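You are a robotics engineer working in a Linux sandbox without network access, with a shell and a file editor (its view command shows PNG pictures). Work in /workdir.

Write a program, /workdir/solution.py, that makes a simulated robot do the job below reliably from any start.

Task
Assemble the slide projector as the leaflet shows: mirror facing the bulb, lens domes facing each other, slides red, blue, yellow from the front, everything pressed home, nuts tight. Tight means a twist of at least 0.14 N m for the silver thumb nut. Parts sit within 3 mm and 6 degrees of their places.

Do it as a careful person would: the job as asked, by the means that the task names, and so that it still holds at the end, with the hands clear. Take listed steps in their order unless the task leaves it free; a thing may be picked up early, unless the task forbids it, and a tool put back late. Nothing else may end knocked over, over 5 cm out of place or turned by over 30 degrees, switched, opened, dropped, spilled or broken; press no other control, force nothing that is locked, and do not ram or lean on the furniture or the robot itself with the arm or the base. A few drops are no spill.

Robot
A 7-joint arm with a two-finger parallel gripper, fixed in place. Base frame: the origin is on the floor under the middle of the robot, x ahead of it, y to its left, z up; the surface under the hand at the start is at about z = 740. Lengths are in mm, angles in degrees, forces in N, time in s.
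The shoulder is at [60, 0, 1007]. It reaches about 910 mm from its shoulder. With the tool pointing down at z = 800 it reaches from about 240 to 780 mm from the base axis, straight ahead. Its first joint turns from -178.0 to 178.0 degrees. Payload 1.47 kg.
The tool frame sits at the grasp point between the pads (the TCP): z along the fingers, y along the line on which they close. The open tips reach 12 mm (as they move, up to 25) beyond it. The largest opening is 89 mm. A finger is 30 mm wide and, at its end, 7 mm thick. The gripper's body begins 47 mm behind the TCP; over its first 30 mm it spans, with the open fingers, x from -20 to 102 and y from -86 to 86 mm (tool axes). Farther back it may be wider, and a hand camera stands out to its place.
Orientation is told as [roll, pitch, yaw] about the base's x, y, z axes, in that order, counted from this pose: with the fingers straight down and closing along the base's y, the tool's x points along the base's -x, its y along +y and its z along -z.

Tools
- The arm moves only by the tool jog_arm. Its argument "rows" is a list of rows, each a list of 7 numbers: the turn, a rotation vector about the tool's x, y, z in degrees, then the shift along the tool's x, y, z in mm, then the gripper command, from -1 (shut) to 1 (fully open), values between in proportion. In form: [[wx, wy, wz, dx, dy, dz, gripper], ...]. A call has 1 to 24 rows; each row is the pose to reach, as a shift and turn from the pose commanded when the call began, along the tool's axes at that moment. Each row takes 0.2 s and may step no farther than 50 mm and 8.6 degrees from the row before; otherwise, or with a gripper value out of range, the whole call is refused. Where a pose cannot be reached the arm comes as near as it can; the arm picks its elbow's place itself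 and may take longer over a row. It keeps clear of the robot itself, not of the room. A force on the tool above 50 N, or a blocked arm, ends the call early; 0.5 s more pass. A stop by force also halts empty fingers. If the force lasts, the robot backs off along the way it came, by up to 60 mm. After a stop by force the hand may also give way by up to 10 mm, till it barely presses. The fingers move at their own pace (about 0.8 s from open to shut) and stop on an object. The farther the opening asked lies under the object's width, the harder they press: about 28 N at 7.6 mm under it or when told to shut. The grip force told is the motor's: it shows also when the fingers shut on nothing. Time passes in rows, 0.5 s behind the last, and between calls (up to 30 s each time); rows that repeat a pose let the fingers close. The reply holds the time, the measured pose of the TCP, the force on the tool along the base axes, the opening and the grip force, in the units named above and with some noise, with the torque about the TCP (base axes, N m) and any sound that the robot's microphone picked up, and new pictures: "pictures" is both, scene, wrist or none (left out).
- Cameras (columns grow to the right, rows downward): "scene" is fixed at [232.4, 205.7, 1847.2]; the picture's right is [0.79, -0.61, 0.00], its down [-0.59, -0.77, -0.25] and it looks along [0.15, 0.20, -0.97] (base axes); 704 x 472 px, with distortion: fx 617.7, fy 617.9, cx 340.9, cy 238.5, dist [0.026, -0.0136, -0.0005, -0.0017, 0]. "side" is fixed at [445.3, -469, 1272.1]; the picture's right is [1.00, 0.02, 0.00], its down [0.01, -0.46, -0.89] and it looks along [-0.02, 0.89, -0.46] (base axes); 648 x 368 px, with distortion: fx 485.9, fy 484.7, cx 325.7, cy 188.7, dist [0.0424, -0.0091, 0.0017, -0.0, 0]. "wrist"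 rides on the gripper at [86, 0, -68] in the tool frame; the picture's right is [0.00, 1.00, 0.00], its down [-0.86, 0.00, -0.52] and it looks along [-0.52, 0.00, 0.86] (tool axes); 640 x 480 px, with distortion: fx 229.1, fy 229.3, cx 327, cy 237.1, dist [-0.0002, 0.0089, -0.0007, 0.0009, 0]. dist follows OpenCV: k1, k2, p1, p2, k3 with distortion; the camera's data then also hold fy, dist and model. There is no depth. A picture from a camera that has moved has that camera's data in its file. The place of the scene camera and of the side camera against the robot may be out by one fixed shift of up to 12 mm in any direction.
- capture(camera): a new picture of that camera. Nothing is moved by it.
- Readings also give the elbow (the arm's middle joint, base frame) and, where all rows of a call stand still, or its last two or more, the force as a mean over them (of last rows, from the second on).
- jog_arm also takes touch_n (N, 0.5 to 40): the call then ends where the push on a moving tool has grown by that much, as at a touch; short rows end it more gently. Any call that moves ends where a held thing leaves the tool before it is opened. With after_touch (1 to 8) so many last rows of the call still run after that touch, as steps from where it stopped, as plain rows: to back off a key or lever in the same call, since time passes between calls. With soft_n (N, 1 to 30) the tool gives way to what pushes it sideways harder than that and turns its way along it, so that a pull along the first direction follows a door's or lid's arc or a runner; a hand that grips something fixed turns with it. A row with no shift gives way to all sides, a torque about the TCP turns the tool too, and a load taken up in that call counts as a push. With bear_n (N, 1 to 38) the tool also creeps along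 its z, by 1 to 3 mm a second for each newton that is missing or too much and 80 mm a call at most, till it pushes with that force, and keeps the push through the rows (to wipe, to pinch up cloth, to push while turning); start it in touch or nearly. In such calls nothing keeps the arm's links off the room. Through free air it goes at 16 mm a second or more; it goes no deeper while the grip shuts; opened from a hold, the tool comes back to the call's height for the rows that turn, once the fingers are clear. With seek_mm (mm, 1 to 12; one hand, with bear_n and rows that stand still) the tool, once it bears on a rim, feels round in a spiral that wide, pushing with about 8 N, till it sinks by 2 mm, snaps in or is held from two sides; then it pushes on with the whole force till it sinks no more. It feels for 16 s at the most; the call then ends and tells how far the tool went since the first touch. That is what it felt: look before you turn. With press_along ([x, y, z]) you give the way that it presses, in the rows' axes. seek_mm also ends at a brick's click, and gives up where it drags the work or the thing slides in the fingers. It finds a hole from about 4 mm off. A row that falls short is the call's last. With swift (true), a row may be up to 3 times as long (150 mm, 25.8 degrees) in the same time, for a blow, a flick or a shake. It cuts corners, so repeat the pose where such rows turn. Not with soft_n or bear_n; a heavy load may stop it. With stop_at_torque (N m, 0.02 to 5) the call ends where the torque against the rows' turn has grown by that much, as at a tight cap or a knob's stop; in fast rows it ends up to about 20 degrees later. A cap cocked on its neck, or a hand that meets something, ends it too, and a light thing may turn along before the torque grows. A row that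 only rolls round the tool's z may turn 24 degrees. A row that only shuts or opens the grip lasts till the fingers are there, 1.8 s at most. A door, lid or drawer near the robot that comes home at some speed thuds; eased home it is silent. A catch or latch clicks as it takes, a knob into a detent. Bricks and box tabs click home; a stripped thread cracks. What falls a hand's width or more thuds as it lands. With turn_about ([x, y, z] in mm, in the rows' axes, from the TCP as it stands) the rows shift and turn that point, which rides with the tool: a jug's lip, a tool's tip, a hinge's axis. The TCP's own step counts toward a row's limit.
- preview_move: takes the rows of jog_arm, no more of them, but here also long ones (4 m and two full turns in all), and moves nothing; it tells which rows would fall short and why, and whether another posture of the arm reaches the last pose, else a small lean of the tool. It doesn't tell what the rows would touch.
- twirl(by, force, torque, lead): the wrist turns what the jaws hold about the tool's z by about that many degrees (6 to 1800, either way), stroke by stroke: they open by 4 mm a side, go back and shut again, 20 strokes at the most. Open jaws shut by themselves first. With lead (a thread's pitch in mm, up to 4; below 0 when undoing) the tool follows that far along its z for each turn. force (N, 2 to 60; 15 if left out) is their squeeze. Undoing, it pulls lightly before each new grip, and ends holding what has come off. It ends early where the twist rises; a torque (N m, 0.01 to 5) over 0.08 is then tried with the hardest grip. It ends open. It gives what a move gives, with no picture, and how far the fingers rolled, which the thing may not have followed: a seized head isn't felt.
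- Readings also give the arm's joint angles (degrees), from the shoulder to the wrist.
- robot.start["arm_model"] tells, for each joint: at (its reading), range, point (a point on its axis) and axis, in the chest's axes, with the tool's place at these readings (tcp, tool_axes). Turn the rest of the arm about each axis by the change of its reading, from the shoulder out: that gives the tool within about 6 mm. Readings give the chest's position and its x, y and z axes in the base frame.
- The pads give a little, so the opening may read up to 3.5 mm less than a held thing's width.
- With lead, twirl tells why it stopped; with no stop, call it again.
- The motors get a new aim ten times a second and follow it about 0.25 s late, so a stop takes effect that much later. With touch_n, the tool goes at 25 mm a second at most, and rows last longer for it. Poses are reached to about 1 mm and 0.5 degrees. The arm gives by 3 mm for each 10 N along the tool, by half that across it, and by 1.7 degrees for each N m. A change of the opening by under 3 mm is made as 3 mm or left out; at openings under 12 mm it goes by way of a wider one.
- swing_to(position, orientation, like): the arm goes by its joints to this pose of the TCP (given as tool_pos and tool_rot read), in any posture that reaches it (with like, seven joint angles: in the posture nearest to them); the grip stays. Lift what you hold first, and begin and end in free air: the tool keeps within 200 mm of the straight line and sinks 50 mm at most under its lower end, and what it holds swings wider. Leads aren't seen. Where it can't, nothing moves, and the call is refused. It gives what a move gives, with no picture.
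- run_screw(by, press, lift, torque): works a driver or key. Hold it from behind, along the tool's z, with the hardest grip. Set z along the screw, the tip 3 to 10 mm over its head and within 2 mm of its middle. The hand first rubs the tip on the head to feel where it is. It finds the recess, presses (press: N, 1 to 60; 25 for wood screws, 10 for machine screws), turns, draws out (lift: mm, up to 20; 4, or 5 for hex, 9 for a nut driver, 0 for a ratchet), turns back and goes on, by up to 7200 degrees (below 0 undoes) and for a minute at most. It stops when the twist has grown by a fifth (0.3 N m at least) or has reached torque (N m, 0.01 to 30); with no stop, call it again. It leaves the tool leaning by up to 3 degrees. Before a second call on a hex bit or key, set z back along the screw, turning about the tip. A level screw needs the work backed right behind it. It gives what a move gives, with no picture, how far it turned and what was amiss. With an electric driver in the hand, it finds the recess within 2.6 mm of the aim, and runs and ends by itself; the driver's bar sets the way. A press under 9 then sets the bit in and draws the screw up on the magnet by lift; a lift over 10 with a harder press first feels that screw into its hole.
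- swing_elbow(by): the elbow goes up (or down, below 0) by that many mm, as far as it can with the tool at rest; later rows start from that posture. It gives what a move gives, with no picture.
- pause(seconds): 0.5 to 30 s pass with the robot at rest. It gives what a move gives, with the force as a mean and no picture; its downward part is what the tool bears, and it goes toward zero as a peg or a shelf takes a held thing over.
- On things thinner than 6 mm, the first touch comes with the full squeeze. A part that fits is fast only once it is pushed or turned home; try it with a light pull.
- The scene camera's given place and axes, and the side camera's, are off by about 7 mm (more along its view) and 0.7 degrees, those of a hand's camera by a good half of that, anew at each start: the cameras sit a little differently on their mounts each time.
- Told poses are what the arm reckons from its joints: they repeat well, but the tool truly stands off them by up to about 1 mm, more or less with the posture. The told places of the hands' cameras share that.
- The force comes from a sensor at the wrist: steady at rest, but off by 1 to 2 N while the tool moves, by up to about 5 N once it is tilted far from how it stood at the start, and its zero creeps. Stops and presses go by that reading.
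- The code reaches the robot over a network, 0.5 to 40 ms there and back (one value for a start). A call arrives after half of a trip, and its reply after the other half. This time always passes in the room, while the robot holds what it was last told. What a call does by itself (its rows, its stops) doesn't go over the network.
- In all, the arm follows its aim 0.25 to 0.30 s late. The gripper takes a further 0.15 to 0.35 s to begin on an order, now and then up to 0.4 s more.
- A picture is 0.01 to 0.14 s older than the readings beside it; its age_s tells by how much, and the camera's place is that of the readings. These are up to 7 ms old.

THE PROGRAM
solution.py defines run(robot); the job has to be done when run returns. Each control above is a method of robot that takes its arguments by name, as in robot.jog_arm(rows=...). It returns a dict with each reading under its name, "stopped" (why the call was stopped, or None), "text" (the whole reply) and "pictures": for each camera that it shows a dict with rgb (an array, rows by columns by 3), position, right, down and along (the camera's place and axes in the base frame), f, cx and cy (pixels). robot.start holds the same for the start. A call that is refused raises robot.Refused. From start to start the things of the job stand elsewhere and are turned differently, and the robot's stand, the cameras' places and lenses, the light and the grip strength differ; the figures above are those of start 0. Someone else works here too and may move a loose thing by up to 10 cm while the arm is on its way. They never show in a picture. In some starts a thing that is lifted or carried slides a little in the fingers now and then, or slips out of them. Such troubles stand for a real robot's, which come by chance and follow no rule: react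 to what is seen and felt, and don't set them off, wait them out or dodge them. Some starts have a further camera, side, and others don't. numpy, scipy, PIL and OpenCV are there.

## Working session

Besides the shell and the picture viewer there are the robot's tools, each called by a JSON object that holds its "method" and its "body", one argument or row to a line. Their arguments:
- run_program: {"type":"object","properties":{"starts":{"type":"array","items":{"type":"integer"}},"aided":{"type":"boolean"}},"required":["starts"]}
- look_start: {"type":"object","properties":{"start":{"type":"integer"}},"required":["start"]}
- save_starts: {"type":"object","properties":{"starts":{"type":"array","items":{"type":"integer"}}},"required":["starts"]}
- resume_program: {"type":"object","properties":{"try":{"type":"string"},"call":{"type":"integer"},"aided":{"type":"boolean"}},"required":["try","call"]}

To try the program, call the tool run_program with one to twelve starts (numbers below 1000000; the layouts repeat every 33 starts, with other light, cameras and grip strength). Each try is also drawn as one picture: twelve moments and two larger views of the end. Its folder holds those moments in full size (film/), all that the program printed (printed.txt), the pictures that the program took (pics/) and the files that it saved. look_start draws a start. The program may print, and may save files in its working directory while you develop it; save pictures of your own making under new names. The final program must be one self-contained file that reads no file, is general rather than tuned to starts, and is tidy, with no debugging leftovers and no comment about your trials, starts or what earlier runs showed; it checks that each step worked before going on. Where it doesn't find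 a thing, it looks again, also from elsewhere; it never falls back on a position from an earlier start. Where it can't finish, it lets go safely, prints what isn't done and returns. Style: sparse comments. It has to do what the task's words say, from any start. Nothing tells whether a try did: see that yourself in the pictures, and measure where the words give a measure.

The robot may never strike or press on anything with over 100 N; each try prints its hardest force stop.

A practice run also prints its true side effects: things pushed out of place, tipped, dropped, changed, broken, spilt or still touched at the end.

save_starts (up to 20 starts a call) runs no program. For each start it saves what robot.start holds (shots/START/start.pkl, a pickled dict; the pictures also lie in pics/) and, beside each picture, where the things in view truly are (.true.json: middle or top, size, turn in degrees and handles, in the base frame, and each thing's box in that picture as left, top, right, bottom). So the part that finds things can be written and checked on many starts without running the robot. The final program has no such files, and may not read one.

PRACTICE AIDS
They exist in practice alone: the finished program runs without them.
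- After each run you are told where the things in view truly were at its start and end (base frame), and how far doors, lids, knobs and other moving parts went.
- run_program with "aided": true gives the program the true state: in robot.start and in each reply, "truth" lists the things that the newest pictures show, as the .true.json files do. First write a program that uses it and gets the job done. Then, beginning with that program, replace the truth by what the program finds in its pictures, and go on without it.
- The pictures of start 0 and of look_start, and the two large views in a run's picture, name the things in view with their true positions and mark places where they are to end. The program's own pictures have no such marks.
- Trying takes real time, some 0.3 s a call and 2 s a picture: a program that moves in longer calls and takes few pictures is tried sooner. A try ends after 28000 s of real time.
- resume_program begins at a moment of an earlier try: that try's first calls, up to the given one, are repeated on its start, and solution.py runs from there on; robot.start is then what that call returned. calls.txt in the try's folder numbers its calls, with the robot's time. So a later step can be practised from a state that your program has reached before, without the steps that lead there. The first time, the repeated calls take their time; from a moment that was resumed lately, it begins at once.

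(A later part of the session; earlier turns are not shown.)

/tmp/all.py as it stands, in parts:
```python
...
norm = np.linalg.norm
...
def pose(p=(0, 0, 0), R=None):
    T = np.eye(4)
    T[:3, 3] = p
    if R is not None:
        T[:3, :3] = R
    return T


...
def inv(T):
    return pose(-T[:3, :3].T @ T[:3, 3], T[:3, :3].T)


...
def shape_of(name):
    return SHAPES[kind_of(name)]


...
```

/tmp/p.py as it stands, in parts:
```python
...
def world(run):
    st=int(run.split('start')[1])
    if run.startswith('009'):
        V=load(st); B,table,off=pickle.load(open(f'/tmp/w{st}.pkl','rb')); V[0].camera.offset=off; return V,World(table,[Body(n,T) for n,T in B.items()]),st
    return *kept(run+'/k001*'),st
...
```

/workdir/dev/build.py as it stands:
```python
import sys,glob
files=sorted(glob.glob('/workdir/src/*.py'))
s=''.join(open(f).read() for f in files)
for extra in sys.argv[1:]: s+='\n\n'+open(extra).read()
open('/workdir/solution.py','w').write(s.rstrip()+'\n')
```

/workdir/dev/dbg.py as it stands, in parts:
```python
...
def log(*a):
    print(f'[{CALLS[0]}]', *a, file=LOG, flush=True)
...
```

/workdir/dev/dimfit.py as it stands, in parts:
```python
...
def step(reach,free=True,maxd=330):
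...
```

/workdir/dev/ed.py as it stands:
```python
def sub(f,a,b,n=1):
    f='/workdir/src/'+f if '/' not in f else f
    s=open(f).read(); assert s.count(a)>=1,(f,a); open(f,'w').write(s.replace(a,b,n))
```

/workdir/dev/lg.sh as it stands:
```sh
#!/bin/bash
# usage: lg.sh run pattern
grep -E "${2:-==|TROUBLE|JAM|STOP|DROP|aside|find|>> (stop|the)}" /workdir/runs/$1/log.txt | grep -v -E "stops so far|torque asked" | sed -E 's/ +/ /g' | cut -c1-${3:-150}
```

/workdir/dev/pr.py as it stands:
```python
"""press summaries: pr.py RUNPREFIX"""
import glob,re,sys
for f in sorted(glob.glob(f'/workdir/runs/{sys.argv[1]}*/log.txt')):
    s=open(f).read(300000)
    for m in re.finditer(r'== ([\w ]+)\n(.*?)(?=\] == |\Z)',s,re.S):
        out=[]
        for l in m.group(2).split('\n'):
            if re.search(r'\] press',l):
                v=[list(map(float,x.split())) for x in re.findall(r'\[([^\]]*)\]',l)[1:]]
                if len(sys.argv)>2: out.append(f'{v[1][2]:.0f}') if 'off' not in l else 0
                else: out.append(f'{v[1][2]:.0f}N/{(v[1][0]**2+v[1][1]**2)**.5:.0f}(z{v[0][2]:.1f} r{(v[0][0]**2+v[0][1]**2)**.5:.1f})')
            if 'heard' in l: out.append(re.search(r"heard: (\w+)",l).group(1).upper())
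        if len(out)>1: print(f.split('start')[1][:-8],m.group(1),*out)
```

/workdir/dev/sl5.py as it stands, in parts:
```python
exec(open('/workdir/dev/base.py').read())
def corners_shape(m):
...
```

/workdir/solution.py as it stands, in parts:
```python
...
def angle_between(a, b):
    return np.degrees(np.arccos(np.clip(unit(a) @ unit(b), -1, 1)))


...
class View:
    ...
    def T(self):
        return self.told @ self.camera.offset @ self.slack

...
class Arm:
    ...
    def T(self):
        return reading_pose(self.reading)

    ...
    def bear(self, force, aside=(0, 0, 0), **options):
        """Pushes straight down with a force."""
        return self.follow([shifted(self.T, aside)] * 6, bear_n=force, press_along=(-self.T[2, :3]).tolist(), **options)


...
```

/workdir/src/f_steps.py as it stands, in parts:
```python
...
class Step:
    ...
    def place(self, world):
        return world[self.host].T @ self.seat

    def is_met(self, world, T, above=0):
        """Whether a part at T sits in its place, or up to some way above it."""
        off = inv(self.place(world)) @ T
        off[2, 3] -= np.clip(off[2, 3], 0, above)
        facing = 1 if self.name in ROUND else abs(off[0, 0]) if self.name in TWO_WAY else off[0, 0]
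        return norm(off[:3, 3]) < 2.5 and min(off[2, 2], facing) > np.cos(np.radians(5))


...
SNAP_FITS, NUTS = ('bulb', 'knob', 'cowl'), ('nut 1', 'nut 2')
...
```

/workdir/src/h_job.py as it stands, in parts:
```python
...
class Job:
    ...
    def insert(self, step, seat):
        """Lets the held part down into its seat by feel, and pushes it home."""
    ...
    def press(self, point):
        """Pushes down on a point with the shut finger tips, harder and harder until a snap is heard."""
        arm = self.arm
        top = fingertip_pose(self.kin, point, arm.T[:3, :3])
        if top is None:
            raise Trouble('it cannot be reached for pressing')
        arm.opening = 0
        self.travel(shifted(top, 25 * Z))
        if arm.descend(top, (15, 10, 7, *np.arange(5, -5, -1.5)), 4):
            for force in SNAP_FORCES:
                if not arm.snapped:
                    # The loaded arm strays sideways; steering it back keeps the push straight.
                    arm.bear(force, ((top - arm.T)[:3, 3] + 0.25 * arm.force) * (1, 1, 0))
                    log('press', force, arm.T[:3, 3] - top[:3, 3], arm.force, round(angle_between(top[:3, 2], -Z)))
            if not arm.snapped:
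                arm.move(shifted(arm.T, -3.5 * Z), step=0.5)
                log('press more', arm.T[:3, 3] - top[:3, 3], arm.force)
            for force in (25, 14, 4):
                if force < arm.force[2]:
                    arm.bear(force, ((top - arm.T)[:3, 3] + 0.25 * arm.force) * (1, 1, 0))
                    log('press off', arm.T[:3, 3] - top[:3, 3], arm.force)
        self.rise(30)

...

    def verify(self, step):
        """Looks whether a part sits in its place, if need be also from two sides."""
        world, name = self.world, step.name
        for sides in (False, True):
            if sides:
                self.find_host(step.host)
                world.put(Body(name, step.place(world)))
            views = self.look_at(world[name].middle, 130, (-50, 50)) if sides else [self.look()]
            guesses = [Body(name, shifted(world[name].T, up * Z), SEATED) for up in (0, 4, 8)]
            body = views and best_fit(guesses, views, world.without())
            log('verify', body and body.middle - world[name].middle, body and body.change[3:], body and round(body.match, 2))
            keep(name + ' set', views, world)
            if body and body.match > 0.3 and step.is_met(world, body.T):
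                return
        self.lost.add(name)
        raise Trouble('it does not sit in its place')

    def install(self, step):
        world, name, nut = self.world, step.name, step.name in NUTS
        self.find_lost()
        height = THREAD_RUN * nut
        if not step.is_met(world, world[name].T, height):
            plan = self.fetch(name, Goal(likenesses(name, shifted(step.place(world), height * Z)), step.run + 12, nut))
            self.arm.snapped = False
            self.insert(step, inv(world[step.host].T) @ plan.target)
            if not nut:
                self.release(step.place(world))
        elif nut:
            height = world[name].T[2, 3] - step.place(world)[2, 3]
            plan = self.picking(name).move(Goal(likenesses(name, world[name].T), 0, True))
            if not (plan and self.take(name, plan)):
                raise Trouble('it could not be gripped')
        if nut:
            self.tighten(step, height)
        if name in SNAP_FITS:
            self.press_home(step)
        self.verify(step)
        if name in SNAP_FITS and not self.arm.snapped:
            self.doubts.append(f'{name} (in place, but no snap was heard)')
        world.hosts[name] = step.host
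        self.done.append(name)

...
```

{"method": "resume_program", "body": {
  "try": "034_start151",
  "call": 140
}}

```text
start 151: the program ran to its end; ended at 337 s after 9 calls; force stops 0; side effects: none; picture: runs/035_start151/film.png
truly, at the start (base frame, mm): projector bed middle [486.0, 307.0, 788.0], turned -135.0 degrees; black-framed mirror middle [111.0, 519.0, 779.0], turned -33.0 degrees; condenser lens middle [72.0, 545.0, 779.0], turned -33.0 degrees; condenser lens middle [156.0, 491.0, 779.0], turned -33.0 degrees; green heat filter middle [195.0, 466.0, 779.0], turned -33.0 degrees; red lamp house middle [224.0, 662.0, 797.0], turned 178.0 degrees; cream slide carrier middle [608.0, 205.0, 770.0], turned -45.0 degrees; red glass slide middle [537.0, 85.0, 774.0], turned -45.0 degrees; blue glass slide middle [566.0, 57.0, 774.0], turned -45.0 degrees; yellow glass slide middle [509.0, 113.0, 774.0], turned -45.0 degrees; black lens barrel middle [836.0, 176.0, 765.0], turned -116.0 degrees; brass strap middle [636.0, 99.0, 761.0], turned -45.0 degrees; projector bulb middle [215.0, 421.0, 761.0], turned -71.0 degrees; black chimney cowl middle [296.0, 530.0, 759.0], turned -171.0 degrees; cream tilt knob middle [765.0, 89.0, 758.0], turned 105.0 degrees; silver thumb nut middle [608.0, 7.0, 755.0], turned -45.0 degrees
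truly, at the end (base frame, mm): projector bed middle [488.0, 310.0, 788.0], turned -135.0 degrees; black-framed mirror middle [111.0, 519.0, 779.0], turned -33.0 degrees; condenser lens middle [72.0, 545.0, 779.0], turned -33.0 degrees; condenser lens middle [156.0, 491.0, 779.0], turned -33.0 degrees; green heat filter middle [195.0, 466.0, 779.0], turned -33.0 degrees; red lamp house middle [224.0, 662.0, 797.0], turned 178.0 degrees; cream slide carrier middle [608.0, 205.0, 770.0], turned -45.0 degrees; red glass slide middle [537.0, 85.0, 774.0], turned -45.0 degrees; blue glass slide middle [566.0, 57.0, 774.0], turned -45.0 degrees; yellow glass slide middle [509.0, 113.0, 774.0], turned -45.0 degrees; black lens barrel middle [836.0, 176.0, 765.0], turned -116.0 degrees; brass strap middle [636.0, 99.0, 761.0], turned -45.0 degrees; projector bulb middle [561.0, 383.0, 797.0], turned -112.0 degrees; black chimney cowl middle [296.0, 530.0, 759.0], turned -171.0 degrees; cream tilt knob middle [765.0, 89.0, 758.0], turned 105.0 degrees; silver thumb nut middle [608.0, 7.0, 755.0], turned -45.0 degrees
[-0.7  0.8  0. ] 23.9
stopped in row 3: the force on the tool changed by as much as was asked; the commanded pose now lies on the row's line, as far along as the tool got [0. 0. 0.] [-0.6  0.8 -0.4]
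1 [0.1 0.  0. ] [-2.1  0.7 -1.3]
2 [0.1 0.  0. ] [-1.3  1.8 -5.7]
3 [ 0.7 -1.3  0.8] [ -0.2   0.7 -11. ]
5 [-0.9 -0.4  4.3] [ -1.7  -1.5 -13.1]
8 [ 0.  -0.2  8. ] [ -1.9  -2.4 -13.4]
12 [ 0.2 -0.2 12.3] [ -1.8  -2.2 -12.7]
```

```bash
cd /workdir && cat > /tmp/e.py <<'E'
import sys; sys.path.insert(0,'/workdir/dev')
from ed import sub
sub('f_steps.py','''    def is_met(self, world, T, above=0):
        """Whether a part at T sits in its place, or up to some way above it."""
        off = inv(self.place(world)) @ T
''','''    def is_met(self, world, T, above=0, slack=1):
        """Whether a part at T sits in its place, or up to some way above it."""
        middle = pose(shape_of(self.name).middle * Z)
        off = inv(self.place(world) @ middle) @ T @ middle
''')
sub('f_steps.py','''return norm(off[:3, 3]) < 2.5 and min(off[2, 2], facing) > np.cos(np.radians(5))''','''return norm(off[:3, 3]) < 2.5 * slack and min(off[2, 2], facing) > np.cos(np.radians(5 * slack))''')
sub('h_job.py','''    def verify(self, step):
        """Looks whether a part sits in its place, if need be also from two sides."""''','''    def verify(self, step, fastened):
        """Looks whether a part sits in its place, if need be from two sides. A fastened one can't be just off it."""''')
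sub('h_job.py','''step.is_met(world, body.T):
                return''','''step.is_met(world, body.T, slack=2.5 if fastened and sides else 1):
                return''')
sub('h_job.py','''        if not step.is_met(world, world[name].T, height):
''','''        # Pulling at a part that has snapped in, or at a nut on its thread, would lift the projector.
        if not (name in SNAP_FITS and self.arm.snapped or step.is_met(world, world[name].T, height, 1 + nut)):
''')
sub('h_job.py','''        self.verify(step)
''','''        self.verify(step, nut or self.arm.snapped)
''')
E
python3 /tmp/e.py; for s in 132 133 134 135 136 137 138 139 140 141 142; do echo "--- $s"; dev/lg.sh 034_start$s "TROUBLE|JAM|STOP|aside|find [^c]|find co|find ca|shove|square |thud|crack" 100; done; python3 dev/pr.py 034 s | grep -E "38|4[0-9]$|[0-9] [0-9]+$"; sed -n '/== knob/,/== mirror/p' runs/034_start134/log.txt | sed -E 's/ +/ /g' | grep -E "press|verify|remeasure|snap" | cut -c1-110
```

```text
--- 132
[170] aside house [265.02 685.06 749. ] None
[357] TROUBLE stopped in row 4: the held thing left the tool; the commanded pose is now the measured
[369] find blue slide [0.14 0.57] [619.9 161.95 775.01] [ 0.02 -0.01 1. ]
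--- 133
--- 134
[134] aside house [489.96 295.12 740. ] None
--- 135
--- 136
--- 137
[353] TROUBLE stopped in row 14: the held thing left the tool; the commanded pose is now the measure
[365] find nut 2 [1.44 0.67] [608.94 354.65 747.1 ] [ 0.33 -0.26 0.91]
[380] aside nut 2 [534.9 370.1 740.05] None
--- 138
[36] find bulb [2.12 0.56] [275.8 275.32 752.91] [-1. -0. 0.01]
[259] TROUBLE stopped in row 4: the held thing left the tool; the commanded pose is now the measured
[271] find barrel [1.67 0.62] [647.41 157.05 774.67] [-1. 0.05 0.07]
[399] square [0.2 0.1 3.51] [-0.5 -0.2 0.5]
--- 139
[61] aside knob [340.2 400. 740. ] None
[264] aside barrel [325.2 430. 764.9] None
[277] find barrel [1.41 0.44] [322.96 426.64 764.89] [-1. -0. 0.]
--- 140
--- 141
[341] square [0.1 0.1 5.51] [-0.4 0.7 1.3]
--- 142
132 knob 12 9 19 26 32 SNAP 40
138 bulb 15 10 SNAP 20
138 knob 11 10 SNAP 17
138 cowl 11 10 18 SNAP 25
139 knob 12 10 19 25 32 38 2 35 40 10 18 25 SNAP 32
[71] pressed [-0.51 -3.98 0.62] [-3. -3.6 11.8]
[80] press 10 [0.6 0.54 0.43] [-1.5 -2.8 10.3] 0
[81] press 18 [0.4 0.44 0.43] [-3. -3.5 17.9] 0
[82] press 25 [0.2 0.44 0.23] [-3.8 -5.1 25.1] 0
[83] >> None ['heard: snap']
[83] press 32 [-0.2 0.04 -0.67] [-4. -5.3 31.9] 0
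[84] press off [-0.2 -0.06 -0.57] [-0.8 0.1 25.3]
[85] press off [-0.3 -0.06 -0.47] [ 3.5 6.1 13.5]
[86] press off [-1.1 -2.26 -0.57] [2. 2.4 4.7]
[88] verify [-1.63 -4.24 0.39] [ 0.49 -0.5 -0. ] 0.46
[93] remeasure bed [-0.88 -1.97 -0.02] 0.42
[97] verify [ 0.16 0.05 -0.78] [ 0.5 -0.47 0.02] 0.63
```

```bash
cd /workdir && for s in 139 132; do sed -n '/== knob/,/== mirror/p' runs/034_start$s/log.txt | sed -E 's/ +/ /g' | grep -E "take|in hand|press|verify|remeasure|>>" | cut -c1-110; done;  sed -n '/== knob/,/== mirror/p' runs/029_start106/log.txt | sed -E 's/ +/ /g' | grep -E "press|verify|remeasure|>>" | cut -c1-110
```

```text
[53] take knob 12.4 27.5 34.5 [45, 45]
[63] in hand [-2.74 0.02 2.77 -0.01 -0.12 -0.01] 0.31
[69] take knob 4.2 27.5 47.5 [15, 15]
[79] in hand [-0.21 -0.05 0.31 0.07 -0.02 0. ] 0.38
[84] pressed [0.44 0.52 0.63] [-3.4 -4.7 12.2]
[93] press 10 [0.36 0.74 0.43] [-1.7 -0.4 9.7] 8
[94] press 18 [0.26 0.64 0.33] [-3. -3.2 18.6] 8
[95] press 25 [0.26 0.64 0.33] [-3.8 -4.4 25.2] 8
[96] press 32 [0.16 0.74 0.33] [-0.6 0.2 32.3] 8
[97] press 38 [0.16 0.74 0.33] [-3.5 -3.2 38.5] 8
[98] >> stopped in row 6: the arm was blocked (hand on something outside); the commanded pose is now the measu
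[98] press 38 [-0.04 0.64 0.73] [ 0. -0.1 1.9] 8
[99] >> None ['stops so far: 1']
[99] press 38 [0.66 2.24 0.53] [-12.8 -13.8 35.2] 8
[100] >> None ['stops so far: 1']
[100] press more [0.66 2.34 0.43] [-15.2 -16.8 40.3]
[101] >> None ['stops so far: 1']
[101] press off [0.06 1.64 0.63] [ 2.6 7. 25.4]
[102] >> None ['stops so far: 1']
[102] press off [-2.74 -2.16 0.93] [-2.8 -0.1 18. ]
[103] >> None ['stops so far: 1']
[103] press off [-2.44 -2.06 0.83] [-2.8 -0.2 4.8]
[104] >> None ['stops so far: 1']
[105] >> None ['stops so far: 1']
[106] >> None ['stops so far: 1']
[107] >> None ['stops so far: 1']
[108] >> None ['stops so far: 1']
[109] >> stopped in row 7: the force on the tool changed by as much as was asked; the commanded pose now lies 
[110] >> None ['stops so far: 1']
[110] press 10 [0.45 0.65 0.98] [-2.4 -1.9 10. ] 0
[111] >> None ['stops so far: 1']
[111] press 18 [0.45 0.55 0.88] [-5. -4.6 18.4] 0
[112] >> None ['stops so far: 1']
[112] press 25 [0.05 0.15 0.68] [-3.8 -3.5 24.9] 0
[113] >> None ['heard: snap', 'stops so far: 1']
[113] press 32 [-0.25 0.05 -0.12] [-4.6 -5.3 31.9] 0
[114] >> None ['stops so far: 1']
[114] press off [-0.25 0.05 -0.12] [-1.2 -0.9 25.7]
[115] >> None ['stops so far: 1']
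[115] press off [-0.25 0.05 -0.02] [ 3.7 5.3 13.8]
[116] >> None ['stops so far: 1']
[116] press off [-1.45 -2.15 -0.02] [1.3 2.7 4.9]
[117] >> None ['stops so far: 1']
[118] >> None ['stops so far: 1']
[118] verify [ 0.07 -0.15 -0.18] [-0.42 -0.85 0. ] 0.47
[40] take knob 4.0 27.5 47.5 [0, 0]
[50] in hand [-0.47 -0. 0.22 -0. 2.08 0. ] 0.29
[56] pressed [1.72 0.23 1.53] [-2.6 -3.1 12. ]
[65] press 10 [0.29 0.45 1.76] [-2. -0.6 8.9] 0
[66] press 18 [0.29 0.35 1.66] [-5. -2.5 18.6] 0
[67] press 25 [0.19 0.35 1.56] [-7.4 -3.5 26.2] 0
[68] press 32 [-0.01 0.15 1.36] [-7.1 -3.5 31.7] 0
[69] >> None ['heard: snap']
[69] press 38 [-0.11 -0.05 0.36] [-7.6 -4.8 39.7] 0
[70] press off [-0.21 -0.25 0.46] [ 2.1 2. 25.2]
[71] press off [-0.31 -0.35 0.56] [ 6.1 4.5 13.7]
[72] press off [-3.21 -1.85 0.76] [2.3 1.6 4.2]
[74] verify [-0.28 0.11 0.04] [-0.22 -0.99 -0. ] 0.48
[61] >> stopped in row 4: the held thing left the tool; the commanded pose is now the measured one []
[68] remeasure bed [-0.32 0.42 0.01] 0.41
[73] remeasure slides board [ 0.38 -0.63 0.11] 0.6
[94] pressed [0.47 0.47 0.79] [-2.9 -3.7 11.9]
[103] press 10 [0.37 0.69 0.23] [-2.7 -3. 10.6] 8
[104] press 18 [0.37 0.49 0.23] [-2.4 -2.6 17.7] 8
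[105] press 25 [0.37 0.59 0.23] [-2.1 -2. 25.7] 8
[106] press 32 [0.37 0.49 0.23] [-3.1 -2.9 32.1] 8
[107] press 38 [0.37 0.49 0.13] [-2.2 -1.7 38.8] 8
[108] >> stopped in row 6: the arm was blocked (hand on something outside); the commanded pose is now the meas
[108] press 38 [ 0.77 0.49 -0.17] [ 0. -0.3 1.4] 8
[109] >> None ['stops so far: 1']
[110] >> None ['stops so far: 1']
[110] verify [0.31 0.38 0.07] [-0.28 -0.45 -0. ] 0.48
```

```bash
cd /workdir && cat > /tmp/e.py <<'E'
import sys; sys.path.insert(0,'/workdir/dev')
from ed import sub
sub('h_job.py','''                if not arm.snapped:
                    # The loaded arm strays sideways; steering it back keeps the push straight.
                    arm.bear(force, ((top - arm.T)[:3, 3] + 0.25 * arm.force) * (1, 1, 0))
                    log('press', force, arm.T[:3, 3] - top[:3, 3], arm.force, round(angle_between(top[:3, 2], -Z)))
            if not arm.snapped:
''','''                # The loaded arm strays sideways; steering it back keeps the push straight.
                stopped = arm.bear(force, ((top - arm.T)[:3, 3] + 0.25 * arm.force) * (1, 1, 0))
                log('press', force, arm.T[:3, 3] - top[:3, 3], arm.force, round(angle_between(top[:3, 2], -Z)))
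                if stopped or arm.snapped:
                    break
            else:
''')
E
python3 /tmp/e.py; python3 dev/final.py && cp solution.py /tmp/final_b.py; python3 dev/build.py dev/dbg.py
```

```text
2194 lines; long: []
unused []
unread attrs set()
```

{"method": "run_program", "body": {
  "starts": [151,152,153,156,157,158,159,160,161,162,163,164]
}}

```text
start 151: the program ran to its end; ended at 1104 s after 431 calls; force stops 0; side effects: none; picture: runs/036_start151/film.png
truly, at the start (base frame, mm): projector bed middle [486.0, 307.0, 788.0], turned -135.0 degrees; black-framed mirror middle [111.0, 519.0, 779.0], turned -33.0 degrees; condenser lens middle [72.0, 545.0, 779.0], turned -33.0 degrees; condenser lens middle [156.0, 491.0, 779.0], turned -33.0 degrees; green heat filter middle [195.0, 466.0, 779.0], turned -33.0 degrees; red lamp house middle [224.0, 662.0, 797.0], turned 178.0 degrees; cream slide carrier middle [608.0, 205.0, 770.0], turned -45.0 degrees; red glass slide middle [537.0, 85.0, 774.0], turned -45.0 degrees; blue glass slide middle [566.0, 57.0, 774.0], turned -45.0 degrees; yellow glass slide middle [509.0, 113.0, 774.0], turned -45.0 degrees; black lens barrel middle [836.0, 176.0, 765.0], turned -116.0 degrees; brass strap middle [636.0, 99.0, 761.0], turned -45.0 degrees; projector bulb middle [215.0, 421.0, 761.0], turned -71.0 degrees; black chimney cowl middle [296.0, 530.0, 759.0], turned -171.0 degrees; cream tilt knob middle [765.0, 89.0, 758.0], turned 105.0 degrees; silver thumb nut middle [608.0, 7.0, 755.0], turned -45.0 degrees
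truly, at the end (base frame, mm): projector bed middle [486.0, 306.0, 788.0], turned -135.0 degrees; black-framed mirror middle [585.0, 405.0, 796.0], turned -135.0 degrees; condenser lens middle [533.0, 353.0, 796.0], turned -135.0 degrees; condenser lens middle [497.0, 318.0, 796.0], turned 45.0 degrees; green heat filter middle [515.0, 336.0, 796.0], turned -135.0 degrees; red lamp house middle [540.0, 361.0, 808.0], turned -135.0 degrees; cream slide carrier middle [467.0, 287.0, 781.0], turned 45.0 degrees; red glass slide middle [426.0, 327.0, 802.0], turned -135.0 degrees; blue glass slide middle [467.0, 287.0, 802.0], turned -135.0 degrees; yellow glass slide middle [508.0, 246.0, 802.0], turned -135.0 degrees; black lens barrel middle [415.0, 235.0, 796.0], turned -135.0 degrees; brass strap middle [419.0, 240.0, 821.0], turned -135.0 degrees; projector bulb middle [560.0, 380.0, 797.0], turned -104.0 degrees; black chimney cowl middle [559.0, 380.0, 856.0], turned 156.0 degrees; cream tilt knob middle [353.0, 242.0, 773.0], turned -179.0 degrees; silver thumb nut middle [446.0, 214.0, 831.0], turned 3.0 degrees
The projector is assembled.

start 152: the program ran to its end; ended at 1060 s after 408 calls; force stops 0; side effects: none; picture: runs/036_start152/film.png
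truly, at the start (base frame, mm): projector bed middle [421.0, 440.0, 788.0], turned 30.0 degrees; black-framed mirror middle [65.0, 597.0, 779.0], turned -45.0 degrees; condenser lens middle [31.0, 630.0, 779.0], turned -45.0 degrees; condenser lens middle [102.0, 559.0, 779.0], turned -45.0 degrees; green heat filter middle [136.0, 526.0, 779.0], turned -45.0 degrees; red lamp house middle [233.0, 709.0, 797.0], turned -115.0 degrees; cream slide carrier middle [603.0, 268.0, 770.0], turned -49.0 degrees; red glass slide middle [525.0, 152.0, 774.0], turned -49.0 degrees; blue glass slide middle [551.0, 122.0, 774.0], turned -49.0 degrees; yellow glass slide middle [498.0, 182.0, 774.0], turned -49.0 degrees; black lens barrel middle [720.0, 301.0, 770.0], turned -123.0 degrees; brass strap middle [624.0, 160.0, 761.0], turned -49.0 degrees; projector bulb middle [196.0, 498.0, 761.0], turned 19.0 degrees; black chimney cowl middle [360.0, 634.0, 755.0], turned -61.0 degrees; cream tilt knob middle [806.0, 144.0, 755.0], turned 39.0 degrees; silver thumb nut middle [603.0, 62.0, 755.0], turned 46.0 degrees
truly, at the end (base frame, mm): projector bed middle [421.0, 440.0, 788.0], turned 30.0 degrees; black-framed mirror middle [300.0, 371.0, 796.0], turned 30.0 degrees; condenser lens middle [363.0, 408.0, 796.0], turned 30.0 degrees; condenser lens middle [407.0, 432.0, 796.0], turned -150.0 degrees; green heat filter middle [385.0, 420.0, 796.0], turned -150.0 degrees; red lamp house middle [354.0, 402.0, 808.0], turned 30.0 degrees; cream slide carrier middle [445.0, 454.0, 781.0], turned 30.0 degrees; red glass slide middle [475.0, 403.0, 802.0], turned 30.0 degrees; blue glass slide middle [446.0, 454.0, 802.0], turned 30.0 degrees; yellow glass slide middle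 [417.0, 504.0, 802.0], turned 30.0 degrees; black lens barrel middle [510.0, 490.0, 795.0], turned 30.0 degrees; brass strap middle [503.0, 486.0, 821.0], turned -150.0 degrees; projector bulb middle [330.0, 389.0, 797.0], turned 4.0 degrees; black chimney cowl middle [330.0, 388.0, 856.0], turned -51.0 degrees; cream tilt knob middle [567.0, 467.0, 773.0], turned 158.0 degrees; silver thumb nut middle [521.0, 454.0, 831.0], turned 108.0 degrees
The projector is assembled.

start 153: the program ran to its end; ended at 1068 s after 387 calls; force stops 0; side effects: none; picture: runs/036_start153/film.png
truly, at the start (base frame, mm): projector bed middle [363.0, 416.0, 788.0], turned -29.0 degrees; black-framed mirror middle [29.0, 650.0, 779.0], turned -50.0 degrees; condenser lens middle [-1.0, 686.0, 779.0], turned -50.0 degrees; condenser lens middle [64.0, 610.0, 779.0], turned -50.0 degrees; green heat filter middle [94.0, 574.0, 779.0], turned -50.0 degrees; red lamp house middle [189.0, 776.0, 797.0], turned -119.0 degrees; cream slide carrier middle [571.0, 311.0, 770.0], turned -45.0 degrees; red glass slide middle [500.0, 192.0, 774.0], turned -45.0 degrees; blue glass slide middle [528.0, 163.0, 774.0], turned -45.0 degrees; yellow glass slide middle [472.0, 220.0, 774.0], turned -45.0 degrees; black lens barrel middle [697.0, 358.0, 765.0], turned -57.0 degrees; brass strap middle [599.0, 205.0, 761.0], turned -45.0 degrees; projector bulb middle [125.0, 539.0, 780.0], turned -50.0 degrees; black chimney cowl middle [304.0, 674.0, 756.0], turned -107.0 degrees; cream tilt knob middle [722.0, 164.0, 758.0], turned -27.0 degrees; silver thumb nut middle [570.0, 113.0, 755.0], turned -45.0 degrees
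truly, at the end (base frame, mm): projector bed middle [363.0, 416.0, 788.0], turned -29.0 degrees; black-framed mirror middle [241.0, 484.0, 796.0], turned -29.0 degrees; condenser lens middle [305.0, 449.0, 796.0], turned -29.0 degrees; condenser lens middle [349.0, 424.0, 796.0], turned 151.0 degrees; green heat filter middle [327.0, 436.0, 796.0], turned 151.0 degrees; red lamp house middle [295.0, 453.0, 808.0], turned -29.0 degrees; cream slide carrier middle [388.0, 403.0, 781.0], turned -29.0 degrees; red glass slide middle [360.0, 352.0, 802.0], turned -29.0 degrees; blue glass slide middle [388.0, 403.0, 802.0], turned -29.0 degrees; yellow glass slide middle [416.0, 453.0, 802.0], turned -29.0 degrees; black lens barrel middle [452.0, 367.0, 795.0], turned -29.0 degrees; brass strap middle [445.0, 370.0, 821.0], turned -29.0 degrees; projector bulb middle [272.0, 467.0, 797.0], turned -75.0 degrees; black chimney cowl middle [271.0, 466.0, 856.0], turned -99.0 degrees; cream tilt knob middle [461.0, 305.0, 773.0], turned -69.0 degrees; silver thumb nut middle [463.0, 403.0, 831.0], turned 9.0 degrees
The projector is assembled.

start 156: the program ran to its end; ended at 1083 s after 437 calls; force stops 0; side effects: none; picture: runs/036_start156/film.png
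truly, at the start (base frame, mm): projector bed middle [432.0, 490.0, 788.0], turned -98.0 degrees; black-framed mirror middle [71.0, 667.0, 779.0], turned -35.0 degrees; condenser lens middle [32.0, 694.0, 779.0], turned -35.0 degrees; condenser lens middle [114.0, 636.0, 779.0], turned -35.0 degrees; green heat filter middle [152.0, 609.0, 779.0], turned -35.0 degrees; red lamp house middle [129.0, 816.0, 797.0], turned 172.0 degrees; cream slide carrier middle [598.0, 338.0, 770.0], turned -46.0 degrees; red glass slide middle [525.0, 219.0, 774.0], turned -46.0 degrees; blue glass slide middle [553.0, 190.0, 774.0], turned -46.0 degrees; yellow glass slide middle [497.0, 248.0, 774.0], turned -46.0 degrees; black lens barrel middle [751.0, 383.0, 765.0], turned 154.0 degrees; brass strap middle [624.0, 231.0, 761.0], turned -46.0 degrees; projector bulb middle [191.0, 582.0, 780.0], turned -35.0 degrees; black chimney cowl middle [256.0, 678.0, 759.0], turned 107.0 degrees; cream tilt knob middle [770.0, 271.0, 758.0], turned -72.0 degrees; silver thumb nut middle [594.0, 140.0, 755.0], turned -46.0 degrees
truly, at the end (base frame, mm): projector bed middle [432.0, 490.0, 788.0], turned -98.0 degrees; black-framed mirror middle [451.0, 628.0, 796.0], turned -98.0 degrees; condenser lens middle [441.0, 555.0, 796.0], turned -98.0 degrees; condenser lens middle [434.0, 506.0, 796.0], turned 83.0 degrees; green heat filter middle [437.0, 531.0, 796.0], turned -98.0 degrees; red lamp house middle [442.0, 565.0, 808.0], turned -98.0 degrees; cream slide carrier middle [428.0, 462.0, 781.0], turned 83.0 degrees; red glass slide middle [370.0, 469.0, 802.0], turned -97.0 degrees; blue glass slide middle [427.0, 462.0, 802.0], turned -97.0 degrees; yellow glass slide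 middle [485.0, 454.0, 802.0], turned -97.0 degrees; black lens barrel middle [418.0, 389.0, 795.0], turned -98.0 degrees; brass strap middle [420.0, 396.0, 821.0], turned -97.0 degrees; projector bulb middle [446.0, 593.0, 797.0], turned -48.0 degrees; black chimney cowl middle [446.0, 592.0, 856.0], turned 29.0 degrees; cream tilt knob middle [365.0, 358.0, 773.0], turned -32.0 degrees; silver thumb nut middle [456.0, 392.0, 831.0], turned 11.0 degrees
The projector is assembled.

start 157: the program ran to its end; ended at 1032 s after 408 calls; force stops 0; side effects: none; picture: runs/036_start157/film.png
truly, at the start (base frame, mm): projector bed middle [373.0, 301.0, 788.0], turned 97.0 degrees; black-framed mirror middle [56.0, 494.0, 779.0], turned -46.0 degrees; condenser lens middle [23.0, 527.0, 779.0], turned -46.0 degrees; condenser lens middle [93.0, 456.0, 779.0], turned -46.0 degrees; green heat filter middle [126.0, 422.0, 779.0], turned -46.0 degrees; red lamp house middle [199.0, 683.0, 796.0], turned 74.0 degrees; cream slide carrier middle [608.0, 147.0, 770.0], turned 134.0 degrees; red glass slide middle [512.0, 57.0, 774.0], turned -47.0 degrees; blue glass slide middle [539.0, 27.0, 774.0], turned -47.0 degrees; yellow glass slide middle [485.0, 86.0, 774.0], turned -47.0 degrees; black lens barrel middle [710.0, 106.0, 774.0], turned -48.0 degrees; brass strap middle [612.0, 67.0, 761.0], turned -47.0 degrees; projector bulb middle [159.0, 389.0, 780.0], turned -46.0 degrees; black chimney cowl middle [323.0, 547.0, 757.0], turned -135.0 degrees; cream tilt knob middle [676.0, -56.0, 754.0], turned -131.0 degrees; silver thumb nut middle [577.0, -40.0, 755.0], turned 47.0 degrees
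truly, at the end (base frame, mm): projector bed middle [373.0, 301.0, 788.0], turned 97.0 degrees; black-framed mirror middle [390.0, 162.0, 796.0], turned 97.0 degrees; condenser lens middle [381.0, 235.0, 796.0], turned 98.0 degrees; condenser lens middle [375.0, 285.0, 796.0], turned -83.0 degrees; green heat filter middle [377.0, 260.0, 796.0], turned -83.0 degrees; red lamp house middle [382.0, 224.0, 808.0], turned 97.0 degrees; cream slide carrier middle [369.0, 329.0, 781.0], turned -82.0 degrees; red glass slide middle [426.0, 336.0, 802.0], turned -82.0 degrees; blue glass slide middle [369.0, 328.0, 802.0], turned -82.0 degrees; yellow glass slide middle [311.0, 321.0, 802.0], turned -83.0 degrees; black lens barrel middle [360.0, 401.0, 795.0], turned 97.0 degrees; brass strap middle [362.0, 394.0, 821.0], turned -82.0 degrees; projector bulb middle [386.0, 197.0, 797.0], turned -100.0 degrees; black chimney cowl middle [385.0, 196.0, 856.0], turned -168.0 degrees; cream tilt knob middle [403.0, 446.0, 773.0], turned -146.0 degrees; silver thumb nut middle [324.0, 389.0, 831.0], turned 170.0 degrees
The projector is assembled.

start 158: the program ran to its end; ended at 1029 s after 386 calls; force stops 0; side effects: none; picture: runs/036_start158/film.png
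truly, at the start (base frame, mm): projector bed middle [327.0, 437.0, 788.0], turned 96.0 degrees; black-framed mirror middle [-2.0, 659.0, 779.0], turned -42.0 degrees; condenser lens middle [-37.0, 690.0, 779.0], turned -42.0 degrees; condenser lens middle [38.0, 624.0, 779.0], turned -42.0 degrees; green heat filter middle [73.0, 593.0, 779.0], turned -42.0 degrees; red lamp house middle [74.0, 813.0, 797.0], turned -168.0 degrees; cream slide carrier middle [512.0, 315.0, 770.0], turned -44.0 degrees; red glass slide middle [444.0, 193.0, 774.0], turned -44.0 degrees; blue glass slide middle [473.0, 166.0, 774.0], turned -44.0 degrees; yellow glass slide middle [415.0, 221.0, 774.0], turned -44.0 degrees; black lens barrel middle [596.0, 303.0, 774.0], turned 128.0 degrees; brass strap middle [543.0, 210.0, 761.0], turned -44.0 degrees; projector bulb middle [103.0, 535.0, 761.0], turned 81.0 degrees; black chimney cowl middle [206.0, 642.0, 759.0], turned 104.0 degrees; cream tilt knob middle [455.0, 85.0, 749.0], turned -92.0 degrees; silver thumb nut middle [517.0, 117.0, 755.0], turned -44.0 degrees
truly, at the end (base frame, mm): projector bed middle [327.0, 437.0, 788.0], turned 96.0 degrees; black-framed mirror middle [342.0, 299.0, 796.0], turned 97.0 degrees; condenser lens middle [334.0, 371.0, 796.0], turned 96.0 degrees; condenser lens middle [328.0, 421.0, 796.0], turned -84.0 degrees; green heat filter middle [331.0, 397.0, 796.0], turned -84.0 degrees; red lamp house middle [335.0, 361.0, 808.0], turned 96.0 degrees; cream slide carrier middle [323.0, 465.0, 781.0], turned 96.0 degrees; red glass slide middle [381.0, 472.0, 802.0], turned -84.0 degrees; blue glass slide middle [323.0, 465.0, 802.0], turned -84.0 degrees; yellow glass slide middle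 [266.0, 458.0, 802.0], turned -84.0 degrees; black lens barrel middle [315.0, 538.0, 796.0], turned 96.0 degrees; brass strap middle [316.0, 531.0, 821.0], turned -84.0 degrees; projector bulb middle [338.0, 334.0, 797.0], turned -37.0 degrees; black chimney cowl middle [339.0, 333.0, 856.0], turned 116.0 degrees; cream tilt knob middle [359.0, 582.0, 773.0], turned -70.0 degrees; silver thumb nut middle [279.0, 526.0, 831.0], turned 38.0 degrees
The projector is assembled.

start 159: the program ran to its end; ended at 1240 s after 488 calls; force stops 0; side effects: none; picture: runs/036_start159/film.png
truly, at the start (base frame, mm): projector bed middle [422.0, 448.0, 788.0], turned -135.0 degrees; black-framed mirror middle [55.0, 634.0, 779.0], turned -46.0 degrees; condenser lens middle [23.0, 668.0, 779.0], turned -46.0 degrees; condenser lens middle [92.0, 596.0, 779.0], turned -46.0 degrees; green heat filter middle [124.0, 562.0, 779.0], turned -46.0 degrees; red lamp house middle [184.0, 826.0, 795.0], turned 105.0 degrees; cream slide carrier middle [563.0, 301.0, 770.0], turned -43.0 degrees; red glass slide middle [498.0, 178.0, 774.0], turned -43.0 degrees; blue glass slide middle [527.0, 151.0, 774.0], turned -43.0 degrees; yellow glass slide middle [468.0, 205.0, 774.0], turned -43.0 degrees; black lens barrel middle [713.0, 348.0, 765.0], turned 148.0 degrees; brass strap middle [596.0, 196.0, 761.0], turned -43.0 degrees; projector bulb middle [156.0, 528.0, 780.0], turned -46.0 degrees; black chimney cowl middle [102.0, 683.0, 759.0], turned -112.0 degrees; cream tilt knob middle [750.0, 163.0, 754.0], turned -159.0 degrees; silver thumb nut middle [571.0, 103.0, 755.0], turned -43.0 degrees
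truly, at the end (base frame, mm): projector bed middle [422.0, 448.0, 788.0], turned -135.0 degrees; black-framed mirror middle [520.0, 547.0, 796.0], turned -135.0 degrees; condenser lens middle [468.0, 495.0, 796.0], turned -135.0 degrees; condenser lens middle [433.0, 460.0, 796.0], turned 45.0 degrees; green heat filter middle [451.0, 477.0, 796.0], turned -135.0 degrees; red lamp house middle [475.0, 502.0, 808.0], turned -135.0 degrees; cream slide carrier middle [403.0, 429.0, 781.0], turned 45.0 degrees; red glass slide middle [362.0, 469.0, 802.0], turned 45.0 degrees; blue glass slide middle [402.0, 428.0, 802.0], turned 45.0 degrees; yellow glass slide middle [443.0, 387.0, 802.0], turned 45.0 degrees; black lens barrel middle [350.0, 377.0, 796.0], turned -135.0 degrees; brass strap middle [355.0, 383.0, 821.0], turned 45.0 degrees; projector bulb middle [496.0, 522.0, 797.0], turned -90.0 degrees; black chimney cowl middle [495.0, 521.0, 856.0], turned -114.0 degrees; cream tilt knob middle [288.0, 385.0, 773.0], turned -115.0 degrees; silver thumb nut middle [381.0, 356.0, 831.0], turned -29.0 degrees
The projector is assembled.

start 160: the program ran to its end; ended at 641 s after 289 calls; force stops 0; side effects: none; picture: runs/036_start160/film.png
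truly, at the start (base frame, mm): projector bed middle [446.0, 334.0, 788.0], turned 51.0 degrees; black-framed mirror middle [84.0, 532.0, 779.0], turned -41.0 degrees; condenser lens middle [48.0, 562.0, 779.0], turned -41.0 degrees; condenser lens middle [124.0, 497.0, 779.0], turned -41.0 degrees; green heat filter middle [160.0, 467.0, 779.0], turned -41.0 degrees; red lamp house middle [102.0, 656.0, 797.0], turned -30.0 degrees; cream slide carrier middle [584.0, 239.0, 770.0], turned -42.0 degrees; red glass slide middle [521.0, 114.0, 774.0], turned -42.0 degrees; blue glass slide middle [551.0, 88.0, 774.0], turned -42.0 degrees; yellow glass slide middle [491.0, 141.0, 774.0], turned -42.0 degrees; black lens barrel middle [702.0, 257.0, 770.0], turned 56.0 degrees; brass strap middle [619.0, 135.0, 761.0], turned -42.0 degrees; projector bulb middle [196.0, 436.0, 780.0], turned -41.0 degrees; black chimney cowl middle [285.0, 533.0, 759.0], turned 82.0 degrees; cream tilt knob middle [482.0, 59.0, 749.0], turned 13.0 degrees; silver thumb nut middle [578.0, 39.0, 755.0], turned 133.0 degrees
truly, at the end (base frame, mm): projector bed middle [446.0, 334.0, 788.0], turned 51.0 degrees; black-framed mirror middle [358.0, 227.0, 796.0], turned 50.0 degrees; condenser lens middle [404.0, 283.0, 796.0], turned 51.0 degrees; condenser lens middle [435.0, 322.0, 796.0], turned -129.0 degrees; green heat filter middle [419.0, 303.0, 796.0], turned -129.0 degrees; red lamp house middle [397.0, 275.0, 808.0], turned 51.0 degrees; cream slide carrier middle [584.0, 239.0, 770.0], turned -42.0 degrees; red glass slide middle [521.0, 114.0, 774.0], turned -42.0 degrees; blue glass slide middle [551.0, 88.0, 774.0], turned -42.0 degrees; yellow glass slide middle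 [491.0, 141.0, 774.0], turned -42.0 degrees; black lens barrel middle [702.0, 257.0, 770.0], turned 56.0 degrees; brass strap middle [619.0, 135.0, 761.0], turned -42.0 degrees; projector bulb middle [380.0, 254.0, 797.0], turned -100.0 degrees; black chimney cowl middle [379.0, 253.0, 856.0], turned 72.0 degrees; cream tilt knob middle [572.0, 411.0, 773.0], turned -25.0 degrees; silver thumb nut middle [578.0, 39.0, 755.0], turned 133.0 degrees
Stopped: barrel: the arm fell short
Not done: barrel, strap, nut 1, nut 2, carrier, red slide, blue slide, yellow slide

start 161: the program ran to its end; ended at 1029 s after 409 calls; force stops 0; side effects: none; picture: runs/036_start161/film.png
truly, at the start (base frame, mm): projector bed middle [452.0, 367.0, 788.0], turned -43.0 degrees; black-framed mirror middle [78.0, 546.0, 779.0], turned -43.0 degrees; condenser lens middle [44.0, 579.0, 779.0], turned -43.0 degrees; condenser lens middle [117.0, 510.0, 779.0], turned -43.0 degrees; green heat filter middle [151.0, 478.0, 779.0], turned -43.0 degrees; red lamp house middle [128.0, 671.0, 797.0], turned -1.0 degrees; cream slide carrier middle [608.0, 205.0, 770.0], turned -45.0 degrees; red glass slide middle [537.0, 85.0, 774.0], turned -45.0 degrees; blue glass slide middle [566.0, 57.0, 774.0], turned -45.0 degrees; yellow glass slide middle [509.0, 113.0, 774.0], turned -45.0 degrees; black lens barrel middle [783.0, 197.0, 769.0], turned 34.0 degrees; brass strap middle [636.0, 99.0, 761.0], turned -45.0 degrees; projector bulb middle [185.0, 446.0, 780.0], turned -43.0 degrees; black chimney cowl middle [336.0, 615.0, 758.0], turned -104.0 degrees; cream tilt knob middle [777.0, 35.0, 749.0], turned 42.0 degrees; silver thumb nut middle [608.0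, 7.0, 755.0], turned -45.0 degrees
truly, at the end (base frame, mm): projector bed middle [452.0, 367.0, 788.0], turned -43.0 degrees; black-framed mirror middle [349.0, 462.0, 796.0], turned -43.0 degrees; condenser lens middle [403.0, 412.0, 796.0], turned -43.0 degrees; condenser lens middle [440.0, 378.0, 796.0], turned 137.0 degrees; green heat filter middle [421.0, 395.0, 796.0], turned -43.0 degrees; red lamp house middle [395.0, 418.0, 808.0], turned -42.0 degrees; cream slide carrier middle [472.0, 348.0, 781.0], turned -43.0 degrees; red glass slide middle [433.0, 305.0, 802.0], turned -43.0 degrees; blue glass slide middle [472.0, 349.0, 802.0], turned -43.0 degrees; yellow glass slide middle [511.0, 391.0, 802.0], turned -43.0 degrees; black lens barrel middle [526.0, 298.0, 795.0], turned -43.0 degrees; brass strap middle [521.0, 304.0, 821.0], turned -42.0 degrees; projector bulb middle [375.0, 437.0, 797.0], turned -87.0 degrees; black chimney cowl middle [374.0, 437.0, 856.0], turned -170.0 degrees; cream tilt knob middle [521.0, 236.0, 773.0], turned 147.0 degrees; silver thumb nut middle [546.0, 331.0, 831.0], turned 3.0 degrees
The projector is assembled.

start 162: the program ran to its end; ended at 1000 s after 385 calls; force stops 0; side effects: none; picture: runs/036_start162/film.png
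truly, at the start (base frame, mm): projector bed middle [395.0, 300.0, 788.0], turned 28.0 degrees; black-framed mirror middle [56.0, 495.0, 779.0], turned -34.0 degrees; condenser lens middle [17.0, 521.0, 779.0], turned -34.0 degrees; condenser lens middle [100.0, 466.0, 779.0], turned -34.0 degrees; green heat filter middle [139.0, 439.0, 779.0], turned -34.0 degrees; red lamp house middle [224.0, 673.0, 795.0], turned 104.0 degrees; cream slide carrier middle [661.0, 251.0, 761.0], turned -125.0 degrees; red glass slide middle [493.0, 44.0, 774.0], turned -44.0 degrees; blue glass slide middle [522.0, 16.0, 774.0], turned -44.0 degrees; yellow glass slide middle [465.0, 72.0, 774.0], turned -44.0 degrees; black lens barrel middle [688.0, 103.0, 774.0], turned -45.0 degrees; brass strap middle [592.0, 59.0, 761.0], turned -44.0 degrees; projector bulb middle [262.0, 412.0, 752.0], turned 169.0 degrees; black chimney cowl middle [108.0, 560.0, 759.0], turned 57.0 degrees; cream tilt knob middle [721.0, -13.0, 749.0], turned 161.0 degrees; silver thumb nut middle [565.0, -33.0, 755.0], turned -44.0 degrees
truly, at the end (base frame, mm): projector bed middle [395.0, 300.0, 788.0], turned 28.0 degrees; black-framed mirror middle [273.0, 235.0, 796.0], turned 28.0 degrees; condenser lens middle [337.0, 269.0, 796.0], turned 28.0 degrees; condenser lens middle [381.0, 292.0, 796.0], turned -152.0 degrees; green heat filter middle [359.0, 281.0, 796.0], turned -152.0 degrees; red lamp house middle [327.0, 264.0, 808.0], turned 28.0 degrees; cream slide carrier middle [420.0, 313.0, 781.0], turned -152.0 degrees; red glass slide middle [447.0, 261.0, 802.0], turned 28.0 degrees; blue glass slide middle [420.0, 313.0, 802.0], turned 28.0 degrees; yellow glass slide middle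 [393.0, 365.0, 802.0], turned 28.0 degrees; black lens barrel middle [486.0, 347.0, 795.0], turned 28.0 degrees; brass strap middle [479.0, 343.0, 821.0], turned 28.0 degrees; projector bulb middle [303.0, 251.0, 797.0], turned -139.0 degrees; black chimney cowl middle [303.0, 251.0, 856.0], turned 15.0 degrees; cream tilt knob middle [542.0, 322.0, 773.0], turned -158.0 degrees; silver thumb nut middle [461.0, 376.0, 831.0], turned 47.0 degrees
The projector is assembled.

start 163: the program ran to its end; ended at 1041 s after 419 calls; force stops 0; side effects: none; picture: runs/036_start163/film.png
truly, at the start (base frame, mm): projector bed middle [442.0, 349.0, 788.0], turned -157.0 degrees; black-framed mirror middle [102.0, 545.0, 779.0], turned -54.0 degrees; condenser lens middle [75.0, 583.0, 779.0], turned -54.0 degrees; condenser lens middle [133.0, 502.0, 779.0], turned -54.0 degrees; green heat filter middle [161.0, 463.0, 779.0], turned -54.0 degrees; red lamp house middle [231.0, 726.0, 795.0], turned -68.0 degrees; cream slide carrier middle [671.0, 243.0, 770.0], turned -88.0 degrees; red glass slide middle [546.0, 74.0, 774.0], turned -42.0 degrees; blue glass slide middle [576.0, 48.0, 774.0], turned -42.0 degrees; yellow glass slide middle [516.0, 101.0, 774.0], turned -42.0 degrees; black lens barrel middle [738.0, 142.0, 774.0], turned -42.0 degrees; brass strap middle [644.0, 94.0, 761.0], turned -42.0 degrees; projector bulb middle [220.0, 394.0, 752.0], turned -59.0 degrees; black chimney cowl middle [278.0, 497.0, 759.0], turned -128.0 degrees; cream tilt knob middle [790.0, 57.0, 755.0], turned -124.0 degrees; silver thumb nut middle [621.0, 1.0, 755.0], turned -42.0 degrees
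truly, at the end (base frame, mm): projector bed middle [442.0, 349.0, 788.0], turned -157.0 degrees; black-framed mirror middle [570.0, 402.0, 796.0], turned -158.0 degrees; condenser lens middle [503.0, 374.0, 796.0], turned -158.0 degrees; condenser lens middle [457.0, 355.0, 796.0], turned 23.0 degrees; green heat filter middle [480.0, 365.0, 796.0], turned -157.0 degrees; red lamp house middle [511.0, 378.0, 808.0], turned -157.0 degrees; cream slide carrier middle [416.0, 338.0, 781.0], turned -157.0 degrees; red glass slide middle [394.0, 392.0, 802.0], turned 23.0 degrees; blue glass slide middle [416.0, 339.0, 802.0], turned 23.0 degrees; yellow glass slide middle [439.0, 285.0, 802.0], turned 23.0 degrees; black lens barrel middle [348.0, 310.0, 796.0], turned -157.0 degrees; brass strap middle [356.0, 313.0, 821.0], turned 23.0 degrees; projector bulb middle [538.0, 389.0, 797.0], turned -154.0 degrees; black chimney cowl middle [537.0, 388.0, 856.0], turned 148.0 degrees; cream tilt knob middle [294.0, 340.0, 773.0], turned -58.0 degrees; silver thumb nut middle [369.0, 278.0, 831.0], turned -7.0 degrees
The projector is assembled.

start 164: the program ran to its end; ended at 1135 s after 447 calls; force stops 0; side effects: none; picture: runs/036_start164/film.png
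truly, at the start (base frame, mm): projector bed middle [299.0, 374.0, 788.0], turned 8.0 degrees; black-framed mirror middle [-33.0, 558.0, 779.0], turned -46.0 degrees; condenser lens middle [-66.0, 592.0, 779.0], turned -46.0 degrees; condenser lens middle [3.0, 520.0, 779.0], turned -46.0 degrees; green heat filter middle [36.0, 486.0, 779.0], turned -46.0 degrees; red lamp house middle [25.0, 686.0, 797.0], turned -145.0 degrees; cream slide carrier middle [515.0, 242.0, 770.0], turned -53.0 degrees; red glass slide middle [428.0, 133.0, 774.0], turned -53.0 degrees; blue glass slide middle [452.0, 101.0, 774.0], turned -53.0 degrees; yellow glass slide middle [404.0, 165.0, 774.0], turned -53.0 degrees; black lens barrel middle [686.0, 282.0, 764.0], turned -8.0 degrees; brass strap middle [528.0, 134.0, 761.0], turned -53.0 degrees; projector bulb middle [68.0, 452.0, 780.0], turned -46.0 degrees; black chimney cowl middle [109.0, 549.0, 759.0], turned -156.0 degrees; cream tilt knob middle [564.0, 24.0, 758.0], turned -14.0 degrees; silver thumb nut middle [480.0, 33.0, 755.0], turned 70.0 degrees
truly, at the end (base frame, mm): projector bed middle [299.0, 374.0, 788.0], turned 8.0 degrees; black-framed mirror middle [161.0, 354.0, 796.0], turned 8.0 degrees; condenser lens middle [233.0, 365.0, 796.0], turned 8.0 degrees; condenser lens middle [283.0, 371.0, 796.0], turned -172.0 degrees; green heat filter middle [258.0, 368.0, 796.0], turned -172.0 degrees; red lamp house middle [223.0, 362.0, 808.0], turned 8.0 degrees; cream slide carrier middle [327.0, 378.0, 781.0], turned 8.0 degrees; red glass slide middle [335.0, 321.0, 802.0], turned 8.0 degrees; blue glass slide middle [327.0, 378.0, 802.0], turned 8.0 degrees; yellow glass slide middle [318.0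, 436.0, 802.0], turned 8.0 degrees; black lens barrel middle [399.0, 388.0, 795.0], turned 8.0 degrees; brass strap middle [392.0, 387.0, 821.0], turned 8.0 degrees; projector bulb middle [196.0, 359.0, 797.0], turned -68.0 degrees; black chimney cowl middle [196.0, 358.0, 856.0], turned 136.0 degrees; cream tilt knob middle [444.0, 345.0, 773.0], turned 76.0 degrees; silver thumb nut middle [397.0, 351.0, 831.0], turned 60.0 degrees
The projector is assembled.
```

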